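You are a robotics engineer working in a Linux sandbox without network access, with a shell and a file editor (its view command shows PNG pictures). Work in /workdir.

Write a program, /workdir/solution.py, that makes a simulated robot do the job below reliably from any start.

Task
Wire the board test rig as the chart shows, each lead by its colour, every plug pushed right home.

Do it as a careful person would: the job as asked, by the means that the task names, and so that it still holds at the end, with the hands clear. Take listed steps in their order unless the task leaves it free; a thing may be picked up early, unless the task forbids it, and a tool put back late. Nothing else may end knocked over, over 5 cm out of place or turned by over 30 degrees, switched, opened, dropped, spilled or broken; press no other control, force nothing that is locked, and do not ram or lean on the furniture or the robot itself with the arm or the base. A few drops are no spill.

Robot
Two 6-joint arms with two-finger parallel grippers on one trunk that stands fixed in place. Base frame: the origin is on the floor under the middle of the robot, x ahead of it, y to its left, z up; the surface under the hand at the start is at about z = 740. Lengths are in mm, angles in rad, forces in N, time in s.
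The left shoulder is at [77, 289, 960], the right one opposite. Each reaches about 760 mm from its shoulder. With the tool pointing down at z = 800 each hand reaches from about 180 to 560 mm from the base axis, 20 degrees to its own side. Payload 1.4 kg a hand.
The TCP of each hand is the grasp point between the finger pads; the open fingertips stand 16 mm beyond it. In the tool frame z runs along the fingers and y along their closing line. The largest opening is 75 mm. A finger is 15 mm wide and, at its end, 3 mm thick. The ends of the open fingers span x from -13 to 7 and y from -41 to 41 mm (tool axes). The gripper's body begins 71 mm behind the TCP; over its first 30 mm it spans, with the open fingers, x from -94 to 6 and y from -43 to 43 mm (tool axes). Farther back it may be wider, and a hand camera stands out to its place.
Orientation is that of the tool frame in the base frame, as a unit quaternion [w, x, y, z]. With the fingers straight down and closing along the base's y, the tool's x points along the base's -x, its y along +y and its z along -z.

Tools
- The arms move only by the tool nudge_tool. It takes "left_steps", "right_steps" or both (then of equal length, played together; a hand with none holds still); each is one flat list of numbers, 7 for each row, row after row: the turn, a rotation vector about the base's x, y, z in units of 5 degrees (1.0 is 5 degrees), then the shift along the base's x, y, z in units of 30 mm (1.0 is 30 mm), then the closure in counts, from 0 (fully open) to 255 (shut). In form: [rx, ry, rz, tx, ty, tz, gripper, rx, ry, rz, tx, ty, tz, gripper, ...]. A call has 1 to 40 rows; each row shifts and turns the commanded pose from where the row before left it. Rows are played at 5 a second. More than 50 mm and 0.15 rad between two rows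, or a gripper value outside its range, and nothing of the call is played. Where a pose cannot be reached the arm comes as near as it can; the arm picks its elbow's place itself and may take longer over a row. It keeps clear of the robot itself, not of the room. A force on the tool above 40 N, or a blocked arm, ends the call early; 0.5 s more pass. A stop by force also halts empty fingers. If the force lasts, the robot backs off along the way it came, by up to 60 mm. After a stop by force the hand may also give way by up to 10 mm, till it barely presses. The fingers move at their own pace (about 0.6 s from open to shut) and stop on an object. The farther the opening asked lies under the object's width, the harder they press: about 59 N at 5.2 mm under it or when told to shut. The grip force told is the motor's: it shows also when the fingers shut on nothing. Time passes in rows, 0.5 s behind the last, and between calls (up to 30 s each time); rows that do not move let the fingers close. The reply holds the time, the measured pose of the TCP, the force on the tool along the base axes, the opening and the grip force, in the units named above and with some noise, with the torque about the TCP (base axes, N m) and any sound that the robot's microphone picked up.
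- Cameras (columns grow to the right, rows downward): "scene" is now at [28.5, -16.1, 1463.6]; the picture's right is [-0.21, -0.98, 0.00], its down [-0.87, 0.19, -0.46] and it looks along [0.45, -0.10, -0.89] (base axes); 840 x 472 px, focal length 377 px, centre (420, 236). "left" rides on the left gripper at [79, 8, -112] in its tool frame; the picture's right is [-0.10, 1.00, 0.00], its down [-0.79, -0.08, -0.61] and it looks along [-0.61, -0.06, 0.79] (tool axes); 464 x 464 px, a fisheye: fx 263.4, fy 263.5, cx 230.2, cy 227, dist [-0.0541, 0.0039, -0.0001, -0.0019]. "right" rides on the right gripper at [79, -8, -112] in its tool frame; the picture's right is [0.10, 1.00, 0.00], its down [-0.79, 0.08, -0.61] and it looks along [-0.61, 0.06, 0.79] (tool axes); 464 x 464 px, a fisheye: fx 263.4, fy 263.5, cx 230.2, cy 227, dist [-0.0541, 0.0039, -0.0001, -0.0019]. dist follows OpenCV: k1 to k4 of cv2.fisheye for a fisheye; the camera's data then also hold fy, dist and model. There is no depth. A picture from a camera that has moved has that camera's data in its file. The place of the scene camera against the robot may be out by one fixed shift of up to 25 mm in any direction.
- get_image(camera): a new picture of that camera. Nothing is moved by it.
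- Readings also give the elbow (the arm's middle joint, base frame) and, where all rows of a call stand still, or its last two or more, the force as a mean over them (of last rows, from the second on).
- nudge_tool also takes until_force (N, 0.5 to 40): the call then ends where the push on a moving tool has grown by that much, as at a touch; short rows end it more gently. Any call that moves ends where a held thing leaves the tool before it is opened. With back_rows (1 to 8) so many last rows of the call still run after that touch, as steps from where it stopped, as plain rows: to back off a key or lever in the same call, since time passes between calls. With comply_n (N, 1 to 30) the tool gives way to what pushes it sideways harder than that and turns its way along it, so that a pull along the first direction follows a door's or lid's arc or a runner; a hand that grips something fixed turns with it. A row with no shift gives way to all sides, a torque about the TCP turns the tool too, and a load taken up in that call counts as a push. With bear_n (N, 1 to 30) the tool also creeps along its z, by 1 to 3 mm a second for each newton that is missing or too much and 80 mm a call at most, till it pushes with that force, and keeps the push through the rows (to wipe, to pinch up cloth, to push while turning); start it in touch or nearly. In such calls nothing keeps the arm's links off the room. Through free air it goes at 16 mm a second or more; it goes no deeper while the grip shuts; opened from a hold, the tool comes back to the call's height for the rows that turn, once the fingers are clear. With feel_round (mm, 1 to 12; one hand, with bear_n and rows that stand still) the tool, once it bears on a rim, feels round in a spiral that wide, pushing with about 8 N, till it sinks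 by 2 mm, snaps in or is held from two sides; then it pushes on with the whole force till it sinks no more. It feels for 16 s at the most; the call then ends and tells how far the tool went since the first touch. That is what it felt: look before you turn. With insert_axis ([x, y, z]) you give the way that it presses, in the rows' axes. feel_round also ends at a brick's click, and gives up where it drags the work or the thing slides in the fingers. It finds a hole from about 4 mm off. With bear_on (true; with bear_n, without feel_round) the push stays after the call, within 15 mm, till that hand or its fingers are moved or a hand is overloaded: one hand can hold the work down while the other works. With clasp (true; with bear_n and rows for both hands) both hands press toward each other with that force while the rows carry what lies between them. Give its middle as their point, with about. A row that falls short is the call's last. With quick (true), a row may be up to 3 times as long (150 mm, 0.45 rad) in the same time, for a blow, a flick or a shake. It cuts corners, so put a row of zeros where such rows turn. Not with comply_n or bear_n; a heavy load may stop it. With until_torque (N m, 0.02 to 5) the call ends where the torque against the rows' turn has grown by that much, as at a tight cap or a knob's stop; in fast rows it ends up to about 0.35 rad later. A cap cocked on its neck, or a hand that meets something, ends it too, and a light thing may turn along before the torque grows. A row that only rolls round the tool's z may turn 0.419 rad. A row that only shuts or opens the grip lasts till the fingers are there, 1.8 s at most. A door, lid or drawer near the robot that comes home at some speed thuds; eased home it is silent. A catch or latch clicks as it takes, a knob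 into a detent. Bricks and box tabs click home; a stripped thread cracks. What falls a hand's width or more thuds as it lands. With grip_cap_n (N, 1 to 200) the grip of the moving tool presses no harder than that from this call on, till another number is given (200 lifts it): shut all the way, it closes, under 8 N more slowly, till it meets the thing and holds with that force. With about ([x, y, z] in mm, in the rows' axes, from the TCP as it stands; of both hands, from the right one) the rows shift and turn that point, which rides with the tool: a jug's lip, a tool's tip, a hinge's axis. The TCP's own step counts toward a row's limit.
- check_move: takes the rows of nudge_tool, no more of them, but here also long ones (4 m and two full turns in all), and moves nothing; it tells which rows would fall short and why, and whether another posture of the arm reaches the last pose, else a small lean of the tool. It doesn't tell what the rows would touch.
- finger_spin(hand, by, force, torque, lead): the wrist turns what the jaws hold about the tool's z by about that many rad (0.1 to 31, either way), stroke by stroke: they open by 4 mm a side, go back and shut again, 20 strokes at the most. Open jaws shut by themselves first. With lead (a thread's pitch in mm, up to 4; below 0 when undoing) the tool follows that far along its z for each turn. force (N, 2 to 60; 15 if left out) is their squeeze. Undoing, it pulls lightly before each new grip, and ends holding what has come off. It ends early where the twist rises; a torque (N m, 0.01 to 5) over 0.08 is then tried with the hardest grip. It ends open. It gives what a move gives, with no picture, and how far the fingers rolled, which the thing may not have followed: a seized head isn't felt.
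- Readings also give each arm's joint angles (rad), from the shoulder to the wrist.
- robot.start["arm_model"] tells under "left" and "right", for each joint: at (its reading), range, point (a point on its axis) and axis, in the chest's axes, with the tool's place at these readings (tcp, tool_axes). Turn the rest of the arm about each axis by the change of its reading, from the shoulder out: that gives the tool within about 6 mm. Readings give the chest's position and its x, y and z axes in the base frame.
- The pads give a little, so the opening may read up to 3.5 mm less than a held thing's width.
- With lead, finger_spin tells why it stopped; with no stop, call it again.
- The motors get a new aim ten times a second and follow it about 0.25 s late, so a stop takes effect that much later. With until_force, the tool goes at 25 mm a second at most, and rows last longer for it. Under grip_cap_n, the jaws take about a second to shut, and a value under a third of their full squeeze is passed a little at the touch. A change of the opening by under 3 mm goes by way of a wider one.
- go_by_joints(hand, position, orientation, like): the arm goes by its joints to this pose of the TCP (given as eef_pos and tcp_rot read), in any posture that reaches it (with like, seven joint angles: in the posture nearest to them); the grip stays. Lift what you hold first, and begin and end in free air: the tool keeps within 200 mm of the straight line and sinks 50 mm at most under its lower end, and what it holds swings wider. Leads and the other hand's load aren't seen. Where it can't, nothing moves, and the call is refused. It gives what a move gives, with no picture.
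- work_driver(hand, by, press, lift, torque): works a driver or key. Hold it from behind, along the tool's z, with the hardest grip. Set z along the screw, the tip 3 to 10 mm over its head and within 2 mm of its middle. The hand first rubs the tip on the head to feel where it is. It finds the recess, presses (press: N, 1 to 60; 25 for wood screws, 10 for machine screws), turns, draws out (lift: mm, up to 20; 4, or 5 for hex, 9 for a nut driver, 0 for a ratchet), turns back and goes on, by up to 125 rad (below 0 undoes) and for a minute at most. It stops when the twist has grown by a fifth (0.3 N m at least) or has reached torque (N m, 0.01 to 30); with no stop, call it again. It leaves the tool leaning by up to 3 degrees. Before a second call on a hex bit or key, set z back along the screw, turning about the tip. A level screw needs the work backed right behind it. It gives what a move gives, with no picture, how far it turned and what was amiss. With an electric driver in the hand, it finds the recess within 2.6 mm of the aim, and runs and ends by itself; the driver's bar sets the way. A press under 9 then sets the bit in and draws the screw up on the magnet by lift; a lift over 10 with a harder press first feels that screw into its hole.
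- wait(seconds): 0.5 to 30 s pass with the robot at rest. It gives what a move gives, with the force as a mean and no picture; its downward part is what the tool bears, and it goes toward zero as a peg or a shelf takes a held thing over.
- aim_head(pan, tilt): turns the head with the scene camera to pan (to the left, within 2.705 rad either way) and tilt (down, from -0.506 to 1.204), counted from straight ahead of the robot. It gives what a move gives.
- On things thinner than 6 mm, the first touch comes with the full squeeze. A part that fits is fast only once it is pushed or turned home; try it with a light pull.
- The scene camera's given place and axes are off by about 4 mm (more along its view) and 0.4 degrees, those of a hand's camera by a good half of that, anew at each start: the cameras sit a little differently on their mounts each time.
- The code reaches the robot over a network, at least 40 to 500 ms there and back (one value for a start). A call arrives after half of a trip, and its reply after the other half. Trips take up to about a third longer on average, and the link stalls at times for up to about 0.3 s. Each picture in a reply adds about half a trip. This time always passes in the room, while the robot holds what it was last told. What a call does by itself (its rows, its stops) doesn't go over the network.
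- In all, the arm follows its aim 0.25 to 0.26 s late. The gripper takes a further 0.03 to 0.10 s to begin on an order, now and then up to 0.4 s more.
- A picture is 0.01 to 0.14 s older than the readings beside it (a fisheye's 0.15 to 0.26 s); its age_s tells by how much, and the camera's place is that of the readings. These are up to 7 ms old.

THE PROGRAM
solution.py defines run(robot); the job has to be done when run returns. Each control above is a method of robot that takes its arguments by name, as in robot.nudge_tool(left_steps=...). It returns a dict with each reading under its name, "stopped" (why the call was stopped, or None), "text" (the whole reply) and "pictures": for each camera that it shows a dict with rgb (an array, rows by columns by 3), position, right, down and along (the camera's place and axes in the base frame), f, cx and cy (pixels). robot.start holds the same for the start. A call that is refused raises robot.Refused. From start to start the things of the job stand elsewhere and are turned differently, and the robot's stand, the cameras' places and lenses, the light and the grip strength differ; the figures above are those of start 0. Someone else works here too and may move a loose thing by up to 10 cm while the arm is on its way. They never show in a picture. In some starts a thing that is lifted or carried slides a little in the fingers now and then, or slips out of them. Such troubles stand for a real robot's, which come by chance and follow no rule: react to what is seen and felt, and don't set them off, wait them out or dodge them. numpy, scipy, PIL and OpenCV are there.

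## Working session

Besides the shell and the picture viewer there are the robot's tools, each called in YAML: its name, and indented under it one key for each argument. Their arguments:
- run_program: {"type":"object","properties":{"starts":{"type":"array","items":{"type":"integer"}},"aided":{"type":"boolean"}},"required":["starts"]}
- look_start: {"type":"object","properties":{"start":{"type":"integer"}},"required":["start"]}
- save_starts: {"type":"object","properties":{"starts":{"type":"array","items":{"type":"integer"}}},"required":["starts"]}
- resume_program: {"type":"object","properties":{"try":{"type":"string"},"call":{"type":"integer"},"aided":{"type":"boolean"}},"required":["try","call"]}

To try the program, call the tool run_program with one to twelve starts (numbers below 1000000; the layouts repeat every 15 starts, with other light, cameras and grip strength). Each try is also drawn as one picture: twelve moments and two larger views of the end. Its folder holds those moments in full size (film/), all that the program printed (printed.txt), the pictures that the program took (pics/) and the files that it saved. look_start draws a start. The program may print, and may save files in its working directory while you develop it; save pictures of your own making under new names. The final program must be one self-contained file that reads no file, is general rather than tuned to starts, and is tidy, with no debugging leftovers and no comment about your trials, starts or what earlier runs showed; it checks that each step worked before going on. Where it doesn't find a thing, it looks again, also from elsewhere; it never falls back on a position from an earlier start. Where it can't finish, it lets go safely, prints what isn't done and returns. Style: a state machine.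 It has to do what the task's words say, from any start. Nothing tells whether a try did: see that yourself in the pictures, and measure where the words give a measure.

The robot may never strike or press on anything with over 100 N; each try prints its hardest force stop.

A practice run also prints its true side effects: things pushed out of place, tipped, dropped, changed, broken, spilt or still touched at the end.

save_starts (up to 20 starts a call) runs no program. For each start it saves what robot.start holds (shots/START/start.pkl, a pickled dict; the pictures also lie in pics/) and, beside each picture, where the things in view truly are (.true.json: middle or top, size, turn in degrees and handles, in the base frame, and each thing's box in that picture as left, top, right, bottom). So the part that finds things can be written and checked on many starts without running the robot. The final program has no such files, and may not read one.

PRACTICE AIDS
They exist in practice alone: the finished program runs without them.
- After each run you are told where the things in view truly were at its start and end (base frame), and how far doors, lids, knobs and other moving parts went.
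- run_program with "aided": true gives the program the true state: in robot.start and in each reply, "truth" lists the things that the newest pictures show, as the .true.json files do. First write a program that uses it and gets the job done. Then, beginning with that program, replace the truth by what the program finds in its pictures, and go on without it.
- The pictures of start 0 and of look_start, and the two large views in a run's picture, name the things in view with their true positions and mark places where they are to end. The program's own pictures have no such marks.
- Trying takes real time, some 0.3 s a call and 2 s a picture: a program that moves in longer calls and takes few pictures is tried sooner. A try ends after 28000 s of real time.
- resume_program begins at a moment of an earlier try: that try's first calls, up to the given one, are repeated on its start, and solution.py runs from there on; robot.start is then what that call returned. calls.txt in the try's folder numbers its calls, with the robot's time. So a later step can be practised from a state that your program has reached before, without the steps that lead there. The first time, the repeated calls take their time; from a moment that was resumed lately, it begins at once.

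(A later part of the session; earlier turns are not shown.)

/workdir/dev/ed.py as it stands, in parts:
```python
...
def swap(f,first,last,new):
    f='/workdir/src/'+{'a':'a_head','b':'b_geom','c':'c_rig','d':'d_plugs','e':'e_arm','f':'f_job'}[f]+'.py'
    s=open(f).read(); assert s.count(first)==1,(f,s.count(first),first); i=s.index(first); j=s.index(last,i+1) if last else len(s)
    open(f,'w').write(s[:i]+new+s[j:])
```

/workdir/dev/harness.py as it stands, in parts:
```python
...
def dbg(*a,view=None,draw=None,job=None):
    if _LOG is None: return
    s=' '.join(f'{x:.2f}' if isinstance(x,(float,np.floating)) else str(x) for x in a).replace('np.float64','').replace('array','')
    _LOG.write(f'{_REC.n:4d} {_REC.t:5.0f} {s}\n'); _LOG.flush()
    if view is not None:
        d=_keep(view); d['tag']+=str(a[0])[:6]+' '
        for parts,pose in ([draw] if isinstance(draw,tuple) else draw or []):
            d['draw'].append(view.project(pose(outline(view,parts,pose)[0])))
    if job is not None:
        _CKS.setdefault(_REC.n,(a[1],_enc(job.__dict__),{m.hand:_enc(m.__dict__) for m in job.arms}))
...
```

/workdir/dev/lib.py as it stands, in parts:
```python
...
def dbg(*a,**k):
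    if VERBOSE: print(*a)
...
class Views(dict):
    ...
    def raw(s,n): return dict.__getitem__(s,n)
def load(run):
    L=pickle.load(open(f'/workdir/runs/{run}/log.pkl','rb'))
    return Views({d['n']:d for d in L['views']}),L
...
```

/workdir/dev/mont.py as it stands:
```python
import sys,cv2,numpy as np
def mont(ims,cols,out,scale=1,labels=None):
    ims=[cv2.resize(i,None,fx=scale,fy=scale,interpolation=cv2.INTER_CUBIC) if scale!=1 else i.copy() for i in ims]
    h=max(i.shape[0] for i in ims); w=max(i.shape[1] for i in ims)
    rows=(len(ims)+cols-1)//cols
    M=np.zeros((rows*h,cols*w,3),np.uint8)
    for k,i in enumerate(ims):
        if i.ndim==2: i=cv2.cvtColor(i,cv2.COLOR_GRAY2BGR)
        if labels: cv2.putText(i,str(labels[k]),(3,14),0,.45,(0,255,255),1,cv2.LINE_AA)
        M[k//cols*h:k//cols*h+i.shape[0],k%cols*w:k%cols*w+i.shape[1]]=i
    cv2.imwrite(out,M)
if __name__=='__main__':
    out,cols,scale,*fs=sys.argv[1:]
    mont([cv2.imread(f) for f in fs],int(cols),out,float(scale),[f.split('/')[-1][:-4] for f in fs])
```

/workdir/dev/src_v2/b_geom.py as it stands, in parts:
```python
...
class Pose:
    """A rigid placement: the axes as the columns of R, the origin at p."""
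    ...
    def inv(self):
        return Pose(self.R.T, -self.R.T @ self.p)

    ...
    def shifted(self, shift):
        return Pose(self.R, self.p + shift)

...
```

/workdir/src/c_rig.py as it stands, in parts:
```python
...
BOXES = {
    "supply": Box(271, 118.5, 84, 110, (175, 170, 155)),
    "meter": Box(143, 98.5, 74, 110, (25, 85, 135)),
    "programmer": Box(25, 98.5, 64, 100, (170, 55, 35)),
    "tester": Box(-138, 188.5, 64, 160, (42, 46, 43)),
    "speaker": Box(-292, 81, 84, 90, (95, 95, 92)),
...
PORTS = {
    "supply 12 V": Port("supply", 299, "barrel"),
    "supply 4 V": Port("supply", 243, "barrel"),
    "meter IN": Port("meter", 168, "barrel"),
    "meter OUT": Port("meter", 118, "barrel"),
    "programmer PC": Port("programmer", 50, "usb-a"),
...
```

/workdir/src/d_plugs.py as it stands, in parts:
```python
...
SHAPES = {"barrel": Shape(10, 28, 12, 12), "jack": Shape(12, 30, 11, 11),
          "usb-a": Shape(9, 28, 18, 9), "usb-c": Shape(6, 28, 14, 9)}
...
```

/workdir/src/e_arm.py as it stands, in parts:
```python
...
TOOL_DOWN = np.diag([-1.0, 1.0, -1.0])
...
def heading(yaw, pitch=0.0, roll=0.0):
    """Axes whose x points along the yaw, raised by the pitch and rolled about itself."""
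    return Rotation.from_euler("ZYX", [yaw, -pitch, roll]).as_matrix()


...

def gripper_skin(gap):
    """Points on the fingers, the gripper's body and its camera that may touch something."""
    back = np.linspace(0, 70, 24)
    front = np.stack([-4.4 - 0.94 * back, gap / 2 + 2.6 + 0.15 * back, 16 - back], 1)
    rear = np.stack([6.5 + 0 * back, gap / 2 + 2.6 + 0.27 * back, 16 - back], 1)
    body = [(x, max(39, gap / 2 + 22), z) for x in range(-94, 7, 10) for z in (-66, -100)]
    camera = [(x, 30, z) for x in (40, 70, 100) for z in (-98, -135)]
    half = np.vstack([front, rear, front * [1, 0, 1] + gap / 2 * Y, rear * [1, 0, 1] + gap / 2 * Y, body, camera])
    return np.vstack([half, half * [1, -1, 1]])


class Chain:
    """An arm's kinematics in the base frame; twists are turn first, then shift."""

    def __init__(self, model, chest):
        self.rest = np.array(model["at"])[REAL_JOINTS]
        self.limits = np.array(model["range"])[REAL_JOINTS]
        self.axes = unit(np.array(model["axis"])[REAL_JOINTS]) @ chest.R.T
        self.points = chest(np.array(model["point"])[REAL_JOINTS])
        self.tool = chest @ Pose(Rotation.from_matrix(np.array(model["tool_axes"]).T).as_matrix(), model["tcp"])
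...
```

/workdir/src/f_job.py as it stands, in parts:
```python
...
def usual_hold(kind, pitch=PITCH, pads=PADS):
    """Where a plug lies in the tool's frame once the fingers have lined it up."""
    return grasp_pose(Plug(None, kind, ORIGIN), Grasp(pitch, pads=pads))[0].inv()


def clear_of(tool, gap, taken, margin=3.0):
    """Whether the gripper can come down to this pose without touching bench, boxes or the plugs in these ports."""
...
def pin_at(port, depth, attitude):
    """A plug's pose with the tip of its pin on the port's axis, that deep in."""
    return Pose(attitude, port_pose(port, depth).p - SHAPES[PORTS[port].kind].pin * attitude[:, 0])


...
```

```bash
cd /workdir; cat dev/ed.py dev/sum.py dev/sheet.py dev/lib.py; cat dev/x5.py; ls runs | tail -30; ls dev
```

```text
def sub(f,old,new):
    f='/workdir/src/'+{'a':'a_head','b':'b_geom','c':'c_rig','d':'d_plugs','e':'e_arm','f':'f_job'}[f]+'.py'
    s=open(f).read(); assert s.count(old)==1,(f,s.count(old),old[:70]); open(f,'w').write(s.replace(old,new))
def swap(f,first,last,new):
    f='/workdir/src/'+{'a':'a_head','b':'b_geom','c':'c_rig','d':'d_plugs','e':'e_arm','f':'f_job'}[f]+'.py'
    s=open(f).read(); assert s.count(first)==1,(f,s.count(first),first); i=s.index(first); j=s.index(last,i+1) if last else len(s)
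    open(f,'w').write(s[:i]+new+s[j:])
import sys,glob,re
# one compact line a run: the path through the states with the remarkable events
for d in sorted(sum((glob.glob(f'/workdir/runs/{a}*') for a in sys.argv[1:]),[]),key=lambda d:(d.split('/')[-1][:3],int(d.split('start')[-1]))):
    try: L=open(d+'/dbg.txt').read().split('\n')
    except FileNotFoundError: continue
    out=[]; downs=0; lean=[]; other=set()
    for l in L:
        w=l.split()
        if len(w)<3 or not w[0].isdigit(): continue
        n,t,k=w[:3]
        if k=='plan':
            g=re.search(r'\[(.*)\]',l).group(1).split(); g=[round(float(x)) for x in g]
            out.append(f"| {n} {w[3][0].upper()}:{w[5] if w[5]!='4' else '4V'}{'' if g==[36,0,0] else g}{'' if w[-1]=='True' else ' INDIRECT'}".replace(', ',',')); downs=0
        elif k=='down':
            downs+=1
            if downs>1: out.append('d')
        elif k=='gap' and not any(-3.2<float(w[3])-x<.3 for x in (11,12,14,18)): out.append('GAP'+w[3])
        elif k=='state' and w[3] in('back_off',): out.append('m')
        elif k=='state' and w[3] in('lay_down','regrip','scan'): out.append(w[3].upper()+'@'+n)
        elif k=='TEXT':
            if 'snap' in l: out.append('*')
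            elif 'thud' in l: out.append('thud@'+n)
            if 'leant' in l: lean.append((n,re.search(r'the (.*?) leant.*?(\d+) N',l).groups()))
            elif 'snap' not in l and 'thud' not in l and 'hardest' not in l: other.add(l[l.find('['):][:60])
        elif k=='attitude':
            a=[round(float(x)) for x in re.findall(r'-?[\d.]+',l[l.find('att'):])]
            if a!=[0,0,0]: out.append('att'+str(a).replace(' ',''))
        elif k=='NOGO': out.append('x')
        elif k=='pushed': out.append('p')
        elif k=='UNREGISTERED': out.append('U')
        elif k=='STOPPED' and 'blocked' not in l: out.append(('FORCE@' if 'force' in l else 'OOR@' if 'out of reach' in l else 'STOP'+l[l.find('):')+2:][:20]+'@')+n)
        elif k=='CRASH': out.append('CRASH@'+n)
        elif k=='hold':
            m=re.search(r'\] ([\d.]+) wide \[(.*)\] ([\d.]+)',l)
            if m and float(m[3])>max(.5,float(m[1])+.15): out.append('slid@'+n) if max(abs(float(x))/l for x,l in zip(m[2].split(),(5,2,1.5)))>1 else None
        elif k=='ring' and float(w[-1])<.14: out.append('EMPTY@'+n)
        elif k=='calibrate' and float(w[-1])<.72: out.append('cal?')
        elif k=='cpu': out.append(f'|| {n} calls {t}s')
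    s=re.sub(r'(x )+x',lambda m:f'x{m[0].count("x")}',' '.join(out)); s=s if len(s)<520 else s[:400]+' ... '+s[-110:]
    print(d.split('/')[-1].replace('_start',':'),s,f'LEAN x{len(lean)} first {lean[0]}' if lean else '',*list(other)[:2])
from lib import *
run=sys.argv[1]; mode=sys.argv[2]; V,L=load(run); ns=[]
for a in sys.argv[3:]:
    if '-' in a: lo,hi=map(int,a.split('-')); ns+=[n for n in V if lo<=n<=hi]
    elif a.isdigit(): ns.append(int(a))
    else: ns+=[n for n in V if a in V.raw(n)['tag']]
ims=[]
for n in ns or list(V):
    v=V[n]; D=[d for d in v.d.get('draw',[]) if len(d)]; hand=v.fisheye is not None
    if mode=='z': c=D[-1].mean(0) if D else np.array([232,215]); half,S=40,3
    else: c=v.size/2 if hand else v.project(np.array([-60.,0,0])); half,S=(232,1) if hand else (155,1.5)
    M=np.array([[S,0,S*(half-c[0])],[0,S,S*(half-c[1])]],float)
    im=cv2.warpAffine(bgr(v.rgb,.7),M,(int(2*half*S),)*2,flags=cv2.INTER_CUBIC)
    for d in D:
        for p in (d@M[:,:2].T+M[:,2])[::1 if mode=='z' else 2]: cv2.circle(im,(int(p[0]*16),int(p[1]*16)),6,(255,255,255),-1,cv2.LINE_AA,4)
    ims.append(im[::-1,::-1].copy() if hand else im)
mont(ims,4 if mode=='f' else 8,'/workdir/v/a.png',1,[f"{n} {V.raw(n)['tag']}" for n in ns or list(V)])
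import glob,pickle,sys,time
src=''.join(open(f).read() for f in sorted(glob.glob('/workdir/src/*.py')))
def dbg(*a,**k):
    if VERBOSE: print(*a)
VERBOSE=False
exec(compile(src,'built','exec'),globals())
from mont import mont
np.set_printoptions(precision=2, suppress=True, linewidth=200)
def quat2R(q): return Rotation.from_quat([q[1],q[2],q[3],q[0]]).as_matrix()
def bgr(a,g=1): return (255*(np.clip(a,0,255)/255)**g).astype('u1')[...,::-1].copy()
def gparts(g):
    g=g/2
    parts=[np.array([(10,g+3,14),(10,g,14),(-5,g,17),(-50,g,-50),(10,g+22,-55),(10,g+22,-64),(10,g,-64),(-40,g+22,-70)])*[1,s,1] for s in (1,-1)]
    parts+=[np.array([(10,s*37,z) for s in (1,-1) for z in (-61,-90)]+[(10,0,-61)]),np.array([(10,s*20,z) for s in (1,-1) for z in (-80,-135)])]
    return parts
class Views(dict):
    def __getitem__(s,n):
        d=dict.__getitem__(s,n)
        f,c,k=d['lens']; R,p=d['told']
        v=View(dict(rgb=d['rgb'],f=f[0],fy=f[1],cx=c[0],cy=c[1],dist=k,model='fisheye' if k is not None else None,right=R[:,0],down=R[:,1],along=R[:,2],position=p))
        v.pose=Pose(d['R'],d['p']); v.d=d; v.n=d['n']; v.registered=d['reg']
        if 'tool' in d:
            v.tool=Pose(*d['tool']); v.mount=v.tool.inv()@v.pose
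            rows,columns=np.indices(v.hidden.shape); v.rim=np.hypot(columns-c[0],rows-c[1])>248; v.gripper=v.cover(gripper_parts(d['gap']),3,v.mount); v.hidden=v.rim|v.gripper
        return v
    def raw(s,n): return dict.__getitem__(s,n)
def load(run):
    L=pickle.load(open(f'/workdir/runs/{run}/log.pkl','rb'))
    return Views({d['n']:d for d in L['views']}),L
KINDS={'red':['barrel'],'black':['barrel'],'blue':['usb-a','usb-c'],'yellow':['jack']}
def crop(v,c,half=40,S=4,parts=(),g=.7,flip=True):
    c=np.round(c).astype(int); M=np.array([[S,0,S*(half-c[0])],[0,S,S*(half-c[1])]],float)
    im=cv2.warpAffine(bgr(v.rgb,g),M,(2*half*S,2*half*S),flags=cv2.INTER_CUBIC)
    for ps,pose,col in parts:
        pts,_=outline(v,ps,pose)
        for p in v.project(pose(pts))@M[:,:2].T+M[:,2]: cv2.circle(im,(int(p[0]*16),int(p[1]*16)),10,col,-1,cv2.LINE_AA,4)
    return im[::-1,::-1].copy() if flip else im
def yawof(R): return np.degrees(np.arctan2(R[1,0],R[0,0]))
def ypr(R): return Rotation.from_matrix(R@TOOL_DOWN).as_euler('ZYX',degrees=True)*[1,-1,1]
def plot(x,y,c=None,title='',size=400):
    x,y=np.asarray(x,float),np.asarray(y,float); im=np.full((size,size,3),255,'u1')
    n=lambda v:(v-v.min())/(np.ptp(v)+1e-9)
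    col=cv2.applyColorMap((255*n(np.asarray(c,float) if c is not None else x*0)).astype('u1')[:,None],cv2.COLORMAP_JET)[:,0]
    for a,b,k in zip(n(x),n(y),col): cv2.circle(im,(int(20+a*(size-40)),int(size-20-b*(size-50))),3,[int(v) for v in k],-1,cv2.LINE_AA)
    cv2.putText(im,f'{title} x[{x.min():.4g},{x.max():.4g}] y[{y.min():.4g},{y.max():.4g}]',(3,14),0,.4,(0,0,0),1,cv2.LINE_AA)
    return im
def experiment(self):
    arm=self.arm
    arm.set_gap(10.5)
    for port,pitch,roll in [('supply 4 V',p,r) for p in (36,43) for r in (0,20,30,36,42,52,60)]+[('supply 4 V',28,0),('supply 4 V',28,30),('supply 4 V',36,-30),('supply 4 V',36,-42),('meter IN',36,-30),('meter IN',36,-42)]:
        home=Pose(heading(0,0,np.radians(roll)),port_pose(port).p)@usual_hold('barrel',np.radians(pitch)).inv()
        if not arm.reaches(home): dbg(port,pitch,roll,'no'); continue
        arm.go(home.shifted([-40,0,25]),home.shifted(-14*X),stride=20)
        self.look(); arm.creep(home.shifted(-12*X))
        f0=np.array(self.robot.calls[-1][3]['left_wrist_force']); t0=np.array(self.robot.calls[-1][3]['left_wrist_torque'])
        arm.press(np.zeros(3),in_row((0,0),(32,0),22)+[(32,0)]*2)
        r=self.robot.calls[-1][3]
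        self.look()
        F=(np.array(r['left_wrist_force'])-f0); T=(np.array(r['left_wrist_torque'])-t0)*1000
        dbg(port,pitch,roll,'beyond',(arm.pose.p-home.p).round(1),'F',F.round(1),'lever y,z',np.round([-T[2]/F[0],T[1]/F[0]]),'pose',np.r_[ypr(arm.pose.R),arm.pose.p].round(1).tolist())
        arm.go(home.shifted(-30*X),stride=20)
004_start9
005_start0
005_start15
006_start0
007_start0
008_start0
009_start0
010_start0
011_start0
012_start0
013_start0
014_start0
015_start0
015_start1
015_start2
015_start3
015_start4
015_start7
016_start7
017_start7
018_start5
018_start6
018_start7
018_start8
019_start7
020_start7
021_start10
021_start7
021_start9
022_start9
ba1.pkl
ba1.py
ba2.pkl
ba2.py
base.py
cam.py
ckA.pkl
e1.py
e2.py
e3.py
e4.py
e5.py
e6.py
ed.py
f1.py
f2.py
fold.pkl
fold.py
h1.py
h2.py
h3.py
harness.py
k1.py
kin.py
l1.py
lib.py
mk.sh
mont.py
r1.py
s1.py
s2.py
s3.py
scenes.pkl
sheet.py
src_v2
sum.py
t1.pkl
t1.py
t2.py
tex.pkl
v1.py
v2.py
v3.py
x1.py
x2.py
x3.py
x4.py
x5.py
```

```bash
cd /workdir; grep beyond runs/022_start9/dbg.txt | cut -c1-230; python3 dev/sum.py 018 021
```

```text
  19    20 supply 4 V 36 0 beyond [ 1.4  0.7 -0.4] F [-10.4   0.2   6.9] lever y,z [12. 42.] pose [-0.9, 31.9, 1.0, -23.6, 243.7, 41.1]
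  25    32 supply 4 V 36 20 beyond [1.3 3.3 3.6] F [-9.3 -0.8  6.9] lever y,z [-28.  51.] pose [-15.3, 29.4, 25.8, -23.7, 242.3, 44.4]
  31    43 supply 4 V 36 30 beyond [1.8 3.6 2.1] F [-11.5  -0.1   6.7] lever y,z [-23.  60.] pose [-20.8, 26.6, 37.2, -23.2, 240.8, 42.2]
  37    54 supply 4 V 36 36 beyond [-0.3  3.1  5.7] F [-12.5  -0.4   7.1] lever y,z [-55.  57.] pose [-25.0, 22.8, 43.6, -25.3, 239.3, 45.0]
  43    65 supply 4 V 36 42 beyond [-4.9  4.6  8.6] F [-13.7   1.1   7.7] lever y,z [-74.  50.] pose [-28.2, 18.8, 50.2, -29.9, 239.9, 47.2]
  49    76 supply 4 V 36 52 beyond [-2.3 -1.5 27.3] F [-14.5   3.7   8.4] lever y,z [-50.   2.] pose [-33.4, 13.0, 63.5, -27.3, 232.4, 64.4]
  55    88 supply 4 V 36 60 beyond [-26.2   8.1  28.8] F [ 7.5 -1.7 -3.5] lever y,z [-99.  60.] pose [-34.9, 3.2, 72.4, -51.2, 241.1, 64.6]
  61   100 supply 4 V 43 0 beyond [ 7.9 -0.2 -5.4] F [-5.8 -0.6  2.2] lever y,z [ 3. 50.] pose [-0.5, 40.2, 0.5, -17.1, 242.8, 35.5]
  67   111 supply 4 V 43 20 beyond [ 8.1  0.4 -0.3] F [-13.5   2.2   7.6] lever y,z [-5. 39.] pose [-18.9, 36.7, 27.9, -16.9, 239.7, 40.0]
  73   123 supply 4 V 43 30 beyond [ 8.  -0.6 -1.3] F [-12.8   3.    7.1] lever y,z [-30.  31.] pose [-26.4, 32.5, 39.9, -17.0, 236.9, 38.1]
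  79   134 supply 4 V 43 36 beyond [7.2 1.5 0.3] F [-9.9  1.2  5.1] lever y,z [-60.  58.] pose [-29.9, 30.1, 46.0, -17.8, 238.1, 39.1]
  85   145 supply 4 V 43 42 beyond [5.8 1.7 4.2] F [-11.7   0.8   7.6] lever y,z [-72.  54.] pose [-33.1, 27.0, 52.6, -19.2, 237.4, 42.3]
  91   156 supply 4 V 43 52 beyond [-10.    3.4  11.6] F [-28.9   8.7  16. ] lever y,z [-88.  41.] pose [-37.5, 18.1, 64.3, -35.0, 237.8, 48.4]
  97   167 supply 4 V 43 60 beyond [-11.    3.3  10.7] F [-23.9   2.5   9.8] lever y,z [-101.   45.] pose [-39.2, 13.9, 72.3, -36.0, 236.8, 46.2]
 103   180 supply 4 V 28 0 beyond [-5.8  0.3  1.5] F [-13.7   2.6   9.1] lever y,z [ 1. 53.] pose [-1.0, 22.9, 1.1, -30.8, 243.3, 43.5]
 109   192 supply 4 V 28 30 beyond [-9.7  4.2  4.7] F [-12.    1.5   7.6] lever y,z [-49.  48.] pose [-17.4, 15.9, 34.7, -34.7, 241.2, 45.1]
 115   204 supply 4 V 36 -30 beyond [-4.3 -0.1  3.8] F [-16.4   2.8  12.6] lever y,z [57. 76.] pose [20.0, 25.0, -34.9, -29.3, 248.7, 43.8]
 121   214 supply 4 V 36 -42 beyond [-19.9  -0.5   4.8] F [ 0.6  0.2 -3. ] lever y,z [350. 383.] pose [24.7, 21.0, -47.9, -44.9, 250.3, 43.3]
 127   225 meter IN 36 -30 beyond [-6.1  2.3  1.3] F [-12.8   3.6  13.6] lever y,z [ 91. 105.] pose [19.1, 24.9, -33.4, -31.1, 176.1, 41.3]
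 133   234 meter IN 36 -42 beyond [-19.    0.8   3.6] F [ 5.2 -0.3 -2.6] lever y,z [110. 113.] pose [24.0, 22.0, -47.1, -44.0, 176.5, 42.2]
018:5 | 13 L:4V * | 44 L:IN * | 78 R:IN * | 107 R:AUDIO * | 140 R:PHONE * | 171 R:DATA * | 202 R:POWER slid@214 * | 235 L:OUT d d d | 276 L:OUT * || 325 calls 462s 
018:6 | 13 L:4V * | 46 L:IN[36,12,0] * | 80 R:IN * | 113 R:AUDIO * | 146 L:PHONE * | 177 R:DATA * | 208 L:POWER slid@220 * | 239 L:OUT * || 283 calls 408s 
018:7 x3 | 16 L:4V OOR@27 OOR@29 OOR@31 OOR@33 OOR@35 OOR@37 OOR@39 OOR@41 OOR@43 OOR@45 OOR@47 OOR@49 OOR@51 OOR@53 OOR@55 OOR@57 OOR@59 OOR@61 OOR@63 OOR@65 OOR@67 OOR@69 OOR@71 OOR@73 OOR@75 OOR@77 OOR@79 OOR@81 OOR@83 OOR@85 OOR@87 OOR@89 OOR@91 OOR@93 OOR@95 OOR@97 OOR@99 OOR@101 OOR@103 OOR@105 OOR@107 OOR@109 OOR@111 OOR@113 OOR@115 OOR@117 OOR@119 OOR@121 OOR@123 LAY_DOWN@124 OOR@129 OOR@130 OOR ... ,0] U U U U U * | 1869 L:PHONE * | 1906 L:DATA * | 1939 L:POWER * | 1972 L:OUT[36,-24,0] * || 2009 calls 1694s 
018:8 | 13 L:4V OOR@22 * | 44 L:IN * | 80 R:AUDIO * | 113 R:IN * | 142 L:PHONE * | 173 R:DATA * | 206 R:POWER OOR@215 OOR@217 p * | 243 R:OUT[36,-12,0] * || 286 calls 441s 
021:7 x8 OOR@17 x8 | 33 L:4V x6 att[0,0,42] x4 p p p x6 REGRIP@81 slid@92 p p p x6 REGRIP@107 p p slid@122 p | 136 L:IN x * x4 U x4 U SCAN@189 x6 | 207 L:AUDIO[43,-24,0] * x6 | 255 L:IN[43,0,-12] x att[0,0,-30] * | 294 L:PHONE * | 330 L:DATA * | 368 L:POWER * | 406 L:OUT[36,-24,0] * x5 || 462 calls 522s 
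021:9 | 14 L:4V * | 56 L:IN * | 95 R:AUDIO * | 131 R:IN * | 165 R:PHONE * | 207 R:DATA * | 243 R:POWER slid@258 * x3 | 286 R:OUT * || 341 calls 375s 
021:10 x3 cal? x3 | 27 L:4V[36,-12,0] x * | 67 L:IN[36,12,0] FORCE@72 slid@75 * | 108 R:IN * | 146 R:AUDIO * | 186 L:PHONE * | 228 R:DATA * | 264 L:POWER FORCE@269 slid@279 * | 306 L:OUT * || 360 calls 391s 
```

```bash
cd /workdir/dev; cat > g1.py <<'E'
from lib import *
import re
rows=[]
for l in open('/workdir/runs/022_start9/dbg.txt'):
    if 'beyond' in l:
        p=eval(l[l.find('pose')+5:]); R=heading(*np.radians(p[:3]))@TOOL_DOWN
        rows.append((l[11:l.find('beyond')],Pose(R,p[3:])))
def sd(P):
    out=[]
    for n,b in BOXES.items():
        q=np.abs(P-[b.depth/2,b.y,b.height/2])-[b.depth/2,b.width/2,b.height/2]
        out.append(np.linalg.norm(np.maximum(q,0),axis=1)+np.minimum(q.max(1),0))
    return np.min(out,0)
gap=10.5
sk=gripper_skin(gap)
for n,T in rows:
    d=sd(T(sk)); k=d.argmin()
    print(n,round(d[k],1),sk[k].round(0),T(sk[k]).round(0))
E
python3 g1.py; python3 - <<'E'
import pickle
s=pickle.load(open('/workdir/runs/022_start9/log.pkl','rb'))['start']
print([k for k in s])
E
```

```text
supply 4 V 36 0  0.7 [-42.  14. -24.] [ -1. 257.  83.]
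supply 4 V 36 20  1.4 [-44.  -5. -27.] [ -1. 219.  85.]
supply 4 V 36 30  0.5 [-44.   5. -27.] [ -0. 219.  84.]
supply 4 V 36 36  2.3 [-44.   5. -27.] [ -2. 213.  83.]
supply 4 V 36 42  6.5 [-53. -16. -36.] [ -6. 185.  75.]
supply 4 V 36 52  4.0 [-84. -39. -66.] [ -0. 123.  78.]
supply 4 V 36 60  16.2 [-94. -39. -66.] [-16. 126.  53.]
supply 4 V 43 0  0.5 [-42.  14. -24.] [ -1. 256.  80.]
supply 4 V 43 20  0.6 [-42.   5. -24.] [ -1. 227.  84.]
supply 4 V 43 30  0.6 [-42.  14. -24.] [ -1. 224.  83.]
supply 4 V 43 36  1.7 [-42.  14. -24.] [ -2. 220.  83.]
supply 4 V 43 42  3.4 [-42.  14. -24.] [ -3. 215.  84.]
supply 4 V 43 52  9.0 [-94. -39. -66.] [ -9. 122.  71.]
supply 4 V 43 60  9.3 [-94. -39. -66.] [ -9. 119.  52.]
supply 4 V 28 0  1.1 [-44. -14. -27.] [ -0. 228.  85.]
supply 4 V 28 30  2.2 [-47.   5. -30.] [ -2. 218.  84.]
supply 4 V 36 -30  3.7 [-53.  16. -36.] [ -4. 293.  85.]
supply 4 V 36 -42  15.6 [-70.  18. -54.] [-15. 322.  90.]
meter IN 36 -30  4.5 [-56.  16. -39.] [ -4. 222.  86.]
meter IN 36 -42  8.6 [-94.  39. -66.] [ -0. 278.  93.]
['stopped', 'text', 'time_s', 'left_eef_pos', 'left_tcp_rot', 'left_wrist_force', 'left_wrist_torque', 'left_finger_gap', 'left_grip_force', 'left_joint angles', 'left_elbow', 'right_eef_pos', 'right_tcp_rot', 'right_wrist_force', 'right_wrist_torque', 'right_finger_gap', 'right_grip_force', 'right_joint angles', 'right_elbow', 'chest position', 'chest axes', 'head pan, tilt', 'every row is in reach', 'arm_model']
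```

```bash
cd /workdir; ls runs/022_start9 runs/022_start9/film runs/021_start7/film; ls shots | head -30
```

```text
runs/021_start7/film:
00_0s.png
01_30s.png
02_56s.png
03_92s.png
04_116s.png
05_165s.png
06_188s.png
07_253s.png
08_309s.png
09_406s.png
10_453s.png
11_522s.png

runs/022_start9:
calls.txt
cks.pkl
dbg.txt
film
film.png
log.pkl
pics
printed.txt
solution.py

runs/022_start9/film:
00_0s.png
01_20s.png
02_32s.png
03_48s.png
04_65s.png
05_82s.png
06_95s.png
07_113s.png
08_145s.png
09_180s.png
10_204s.png
11_235s.png
0
1
10
11
12
13
14
2
3
4
5
6
7
8
9
```

View /workdir/runs/022_start9/film.png

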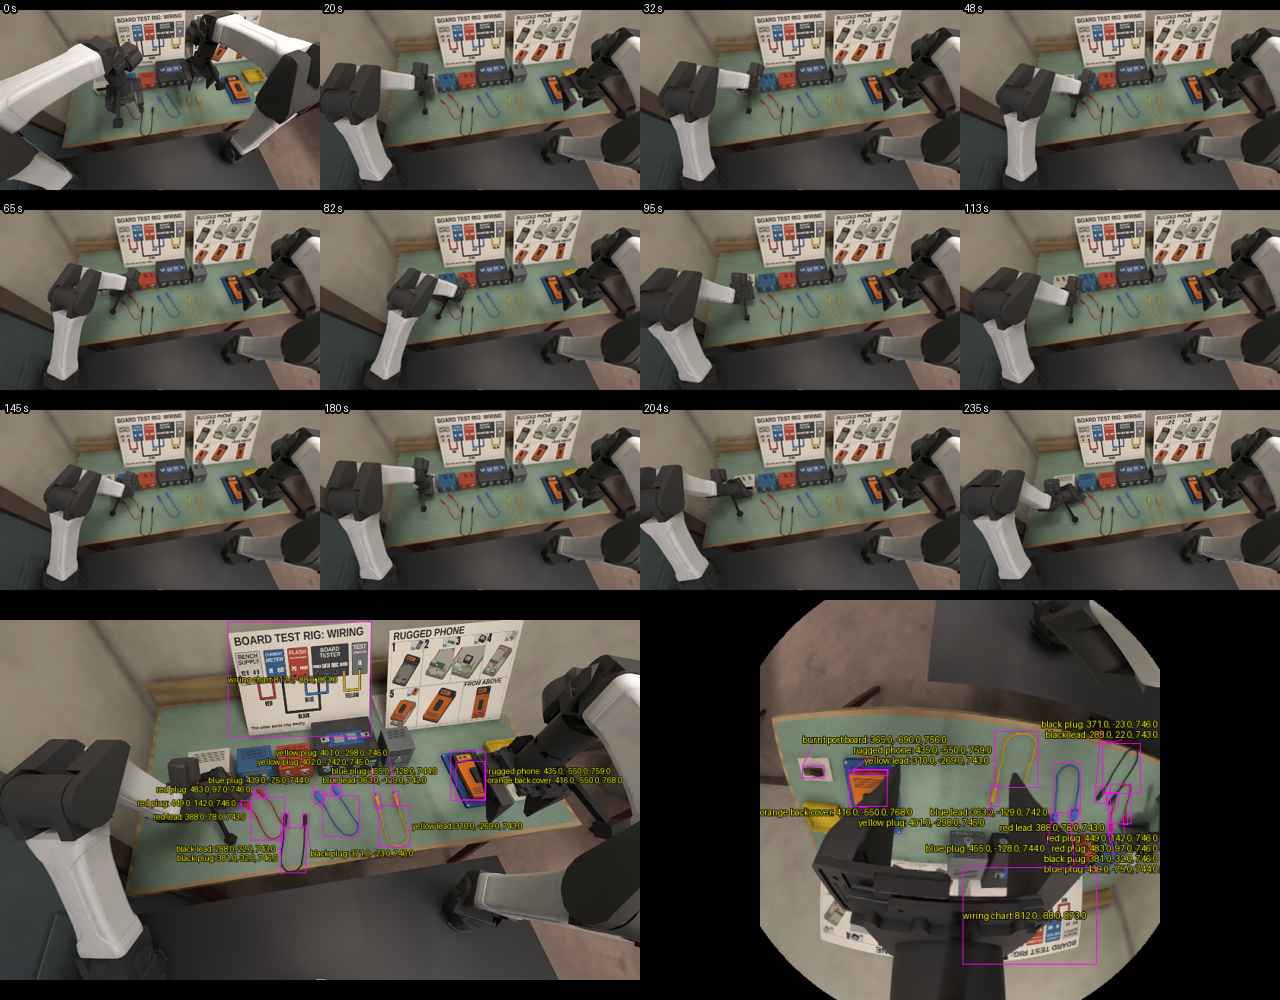

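```bash
cd /workdir/dev; cat >> g1.py <<'E'
def skin(k,z0,x0,yw):
    back = np.linspace(0, 70, 71)
    P=[np.stack([-4.4-0.94*back, s*(gap/2+(2.6+k*back)*f),16-back],1) for s in(-1,1) for f in (0,.5,1)]
    P+=[np.array([(x,y,z) for x in np.linspace(x0,6,30) for y in np.linspace(-yw,yw,15) for z in (z0,z0-15,z0-30)])]
    return np.vstack(P)
res=[]
for k in (.15,.25,.35,.45):
  for z0 in (-50,-55,-60,-65,-71):
    for x0 in (-70,-80,-87,-94,-100):
      for yw in (39,43,48):
        S=skin(k,z0,x0,yw); d=np.array([sd(T(S)).min() for n,T in rows])
        res.append((np.sqrt(np.mean((d-.7)**2)),k,z0,x0,yw,d))
res.sort(key=lambda r:r[0])
for r in res[:6]: print(np.round(r[:5],2),r[5].round(0).astype(int))
E
python3 g1.py | tail -6
```

```text
[  1.84   0.45 -50.   -94.    39.  ] [ 0  1  0  1 -1 -4  4  0  1  0  2  1 -2 -2  1  1  2  2  3 -3]
[  1.92   0.35 -50.   -94.    39.  ] [ 0  1  0  2 -1 -4  4  0  1  0  2  1 -2 -2  1  2  3  2  3 -3]
[  2.     0.25 -50.   -94.    39.  ] [ 1  1  1  2 -1 -4  4  0  1  1  2  1 -2 -2  1  2  3  2  4 -3]
[  2.04   0.15 -50.   -94.    39.  ] [ 1  1  1  2 -1 -4  4  0  1  1  2  1 -2 -2  1  2  4  2  4 -3]
[   2.22    0.45  -55.   -100.     39.  ] [ 0  1  0  1  2 -1  2  0  1  0  2  3 -3 -3  1  1  2  8  3  0]
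[   2.29    0.35  -55.   -100.     39.  ] [ 0  1  0  2  2 -1  2  0  1  0  2  3 -3 -3  1  2  3  8  3  0]
```

```bash
cd /workdir/dev; python3 - <<'E'
from ed import *
swap('e','def gripper_skin','class Chain','''def gripper_skin(gap):
    """Points on the fingers, the gripper's body and its camera that may touch something."""
    back = np.linspace(0, 70, 24)
    fingers = [np.stack([x, gap / 2 + share * (2.6 + 0.3 * back), 16 - back], 1)
               for x in (-4.4 - 0.94 * back, 6.5 + 0 * back) for share in (0, 1)]
    body = [(x, y, z) for x in range(-94, 7, 10) for y in (10, 25, max(39, gap / 2 + 22)) for z in (-53, -75, -100)]
    camera = [(x, 30, z) for x in (40, 70, 100) for z in (-98, -135)]
    half = np.vstack([*fingers, body, camera])
    return np.vstack([half, half * [1, -1, 1]])


''')
E
cat > g2.py <<'E'
from lib import *
def room(port,pitch,pads,roll,skew=0):
    kind=PORTS[port].kind; sh=SHAPES[kind]
    home=pin_at(port,sh.pin,heading(np.radians(skew),0,np.radians(roll)))@usual_hold(kind,np.radians(pitch),pads).inv()
    for d in np.arange(-15,20,.5):
        if not clear_of(home.shifted(d*X),sh.width,(),0): return d
for port in ('supply 4 V','speaker IN','meter IN','tester POWER'):
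  for pitch in (36,39,43):
    print(port,pitch,{pads:[room(port,pitch,pads,r) for r in (-30,-15,0,15,30,36,42,47)] for pads in (17,)})
E
python3 g2.py | sed 's/np.float64//g;s/[()]//g'; grep -n "hold\|pushed\|seat\|tip" ../runs/021_start7/dbg.txt | sed -n 1,30p | cut -c1-170
```

```text
supply 4 V 36 {17: [3.0, 5.0, 6.0, 5.5, 4.5, 3.5, 2.5, -11.5]}
supply 4 V 39 {17: [6.0, 7.5, 8.0, 8.0, 8.0, 7.0, 6.0, -6.5]}
supply 4 V 43 {17: [11.0, 11.0, 11.0, 11.0, 11.0, 11.0, 11.0, 7.5]}
speaker IN 36 {17: [4.5, 5.0, 6.0, 5.0, 4.5, 5.0, 4.5, 5.0]}
speaker IN 39 {17: [7.0, 7.5, 8.0, 7.5, 7.0, 7.5, 7.0, 7.5]}
speaker IN 43 {17: [11.0, 11.0, 11.0, 11.0, 11.0, 11.0, 11.0, 11.0]}
meter IN 36 {17: [3.0, 6.5, 7.0, 6.5, 4.5, 3.5, 2.5, 3.0]}
meter IN 39 {17: [6.0, 8.5, 8.5, 8.5, 7.5, 7.0, 6.0, 6.0]}
meter IN 43 {17: [11.0, 11.0, 11.0, 11.0, 11.0, 11.0, 11.0, 11.0]}
tester POWER 36 {17: [7.5, 8.0, 8.5, 7.5, 6.5, 5.5, 4.5, 3.0]}
tester POWER 39 {17: [9.0, 9.5, 9.5, 9.0, 8.5, 8.0, 7.0, 6.0]}
tester POWER 43 {17: [11.0, 11.0, 11.0, 11.0, 11.0, 11.0, 11.0, 11.0]}
34:  41    29 hold [-0.    0.21  0.38  0.4  -0.04  0.16] 0.77 wide [ 0.47 -0.45  0.44] 0.79
35:  44    32 hold [ 0.   -0.07  0.01 -0.03  0.02 -0.04] 0.77 wide [-0.51 -0.62  0.22] 0.77
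49:  58    38 hold [-0.    0.06 -0.15 -0.02  0.04 -0.02] 0.79 wide [ 0.36 -0.57  0.16] 0.77
52:  64    50 tip [ 6.49  0.45 -0.21] aim [0. 0.]
54:  66    53 hold [-0.   -0.29 -0.14 -0.07 -0.04  0.01] 0.70 wide [-0.42 -0.42  0.18] 0.74
55:  66    53 pushed 13.00 [ 7.32  0.36 -0.15] False
56:  68    56 hold [ 0.01 -0.21 -0.26  0.1  -0.03  0.09] 0.68 wide [-0.57 -0.25  0.35] 0.73
57:  68    56 pushed 17.00 [ 7.39  0.25 -0.05] False
58:  70    59 hold [-0.   -0.07 -0.14 -0.03 -0.06 -0.01] 0.73 wide [-0.18 -0.16  0.07] 0.75
59:  70    59 pushed 22.00 [ 7.24  0.15 -0.04] False
61:  74    65 seat supply 4 V [-3.59  0.06  0.01] share 0.09
72:  92    83 hold [ 0.    0.11  0.69 -0.32 -0.69  0.23] 0.42 wide [-4.73 -2.36  1.89] 0.68
73:  92    83 pushed 13.00 [6.8  0.38 0.83] False
74:  94    86 hold [ 0.01 -0.43 -0.23 -0.02 -0.14  0.05] 0.68 wide [-1.34 -0.35  0.36] 0.72
75:  94    86 pushed 17.00 [6.36 0.15 0.86] False
76:  96    89 hold [-0.   -0.27 -0.18 -0.01 -0.14  0.04] 0.65 wide [-0.71 -0.24  0.24] 0.70
77:  96    89 pushed 22.00 [ 6.74 -0.03  0.9 ] False
79: 100    95 seat supply 4 V [-3.49  0.15  0.01] share 0.11
90: 118   113 hold [ 0.   -0.35 -0.32  0.71  0.31  0.27] 0.67 wide [-6.    2.05  0.29] 0.80
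91: 118   113 pushed 13.00 [10.93  0.32 -0.6 ] False
92: 120   116 hold [ 0.01 -1.82 -0.54 -0.51  0.42 -0.34] 0.68 wide [-8.41  1.34  0.23] 0.83
93: 120   116 pushed 17.00 [10.32  0.45 -0.44] False
94: 122   119 hold [-0.01 -0.89  0.05 -0.09  0.03  0.04] 0.60 wide [-5.37  0.7   0.68] 0.83
95: 122   119 pushed 22.00 [11.32 -0.83  0.75] False
97: 126   125 seat supply 4 V [-1.09  0.35  0.04] share 1.00
113: 144   144 hold [ 0.01  0.28  0.31  0.79 -0.53  0.28] 0.60 wide [ 0.94 -0.9   0.74] 0.61
115: 147   146 hold [ 0.   -0.25 -0.28 -0.04  0.25 -0.18] 0.70 wide [-0.17  0.18 -0.29] 0.70
119: 151   149 hold [ 0.01  0.38  0.17 -0.1  -0.05 -0.24] 0.75 wide [ 0.87 -0.45 -0.25] 0.73
122: 159   165 tip [ 5.29 -0.69  1.06] aim [0. 0.]
126: 164   173 seat meter IN [ 0.65 -0.09  0.  ] share 1.00
```

```bash
cd /workdir/dev; cat > g3.py <<'E'
from lib import *
import sys
def sd(P):
    out=[]
    for n,b in BOXES.items():
        q=np.abs(P-[b.depth/2,b.y,b.height/2])-[b.depth/2,b.width/2,b.height/2]
        out.append(np.linalg.norm(np.maximum(q,0),axis=1)+np.minimum(q.max(1),0))
    return np.min(out,0)
V,L=load('021_start7')
for n in V:
    d=V.raw(n)
    if 'tool' in d and 58<=n<=125:
        T=Pose(*d['tool']); sk=gripper_skin(d['gap']); s=sd(T(sk)); k=s.argmin()
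        e=Rotation.from_matrix(T.R@TOOL_DOWN).as_euler('XZY',degrees=True)
        print(n,d['tag'],'roll,skew,pitch',(e*[1,1,-1]).round(1),T.p.round(1),round(s[k],1),sk[k].round(0))
for run in ('021_start9','021_start10'):
  V,L=load(run); out=[]
  snaps=[c[0] for c in L['calls'] if 'snap' in str(c[3].get('heard'))]
  for n in snaps:
    m=max(k for k in V if k<=n and 'tool' in V.raw(k)); d=V.raw(m); T=Pose(*d['tool'])
    e=Rotation.from_matrix(T.R@TOOL_DOWN).as_euler('XZY',degrees=True); out.append((e*[1,1,-1]).round().astype(int).tolist())
  print(run,out)
E
python3 g3.py
```

```text
58 hold  roll,skew,pitch [41.5  0.  36.3] [-45.2 231.4  35.7] 9.6 [-94. -39. -53.]
60  roll,skew,pitch [42.8 -0.4 37.1] [-42.  233.1  39.2] 9.8 [-84. -39. -53.]
62  roll,skew,pitch [42.3 -0.1 37. ] [-42.1 234.3  38.7] 10.0 [-84. -39. -53.]
64  roll,skew,pitch [41.9  0.7 37.5] [-28.8 234.9  38.5] 4.0 [-74. -39. -53.]
66 hold  roll,skew,pitch [42.5  0.6 37.2] [-27.8 234.8  38.7] 2.7 [-74. -39. -53.]
68 hold  roll,skew,pitch [42.6  0.7 37.2] [-27.8 234.7  38.7] 2.6 [-74. -39. -53.]
70 hold  roll,skew,pitch [42.6  0.5 37.2] [-28.  234.8  38.9] 2.7 [-74. -39. -53.]
74 seat  roll,skew,pitch [46.3  2.8 36.3] [-37.4 225.7  84. ] 21.2 [-27. -24.  -8.]
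83  roll,skew,pitch [42.6  0.5 36.5] [-31.8 214.2  55.7] 10.8 [-50. -31. -33.]
85  roll,skew,pitch [42.1 -0.2 35.6] [-34.6 226.1  48. ] 11.5 [-59. -34. -42.]
87  roll,skew,pitch [41.9 -0.1 36.4] [-31.2 231.6  41.4] 6.6 [-74. -39. -53.]
89  roll,skew,pitch [41.5  0.  37. ] [-30.5 231.5  40.5] 6.6 [-74. -39. -53.]
92 hold  roll,skew,pitch [42.6  1.1 36.5] [-28.4 233.4  39.4] 3.1 [-74. -39. -53.]
94 hold  roll,skew,pitch [42.7  0.1 36. ] [-28.7 233.6  40.1] 3.2 [-74. -39. -53.]
96 hold  roll,skew,pitch [42.7 -0.2 36.2] [-28.4 233.8  40.2] 3.1 [-74. -39. -53.]
100 seat  roll,skew,pitch [45.7  1.7 35.4] [-40.4 224.   84.5] 24.1 [-24. -23.  -5.]
109  roll,skew,pitch [42.6  0.5 36.2] [-32.5 212.8  55.8] 11.3 [-50. -31. -33.]
111  roll,skew,pitch [41.9 -0.3 36. ] [-35.1 226.   48. ] 12.4 [-59. -34. -42.]
113  roll,skew,pitch [41.8  0.3 36.7] [-31.6 233.9  40.6] 6.5 [-74. -39. -53.]
115  roll,skew,pitch [42.5  0.  36.4] [-31.9 234.2  41.6] 6.4 [-74. -39. -53.]
118 hold  roll,skew,pitch [42.8  0.6 36.1] [-28.4 234.1  40.5] 3.6 [-74. -39. -53.]
120 hold  roll,skew,pitch [42.8  0.3 35.9] [-28.4 234.   40.6] 3.6 [-74. -39. -53.]
122 hold  roll,skew,pitch [42.8  0.3 36.3] [-28.1 234.1  40.5] 3.7 [-74. -39. -53.]
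021_start9 [[0, 0, 38], [0, 1, 37], [0, -1, 35], [1, 1, 36], [0, 0, 37], [0, 0, 35], [0, 0, 39], [0, 0, 38]]
021_start10 [[0, 0, 37], [0, 0, 30], [0, -1, 36], [0, -1, 37], [0, 0, 39], [0, 0, 33], [0, 1, 39], [0, -1, 40]]
```

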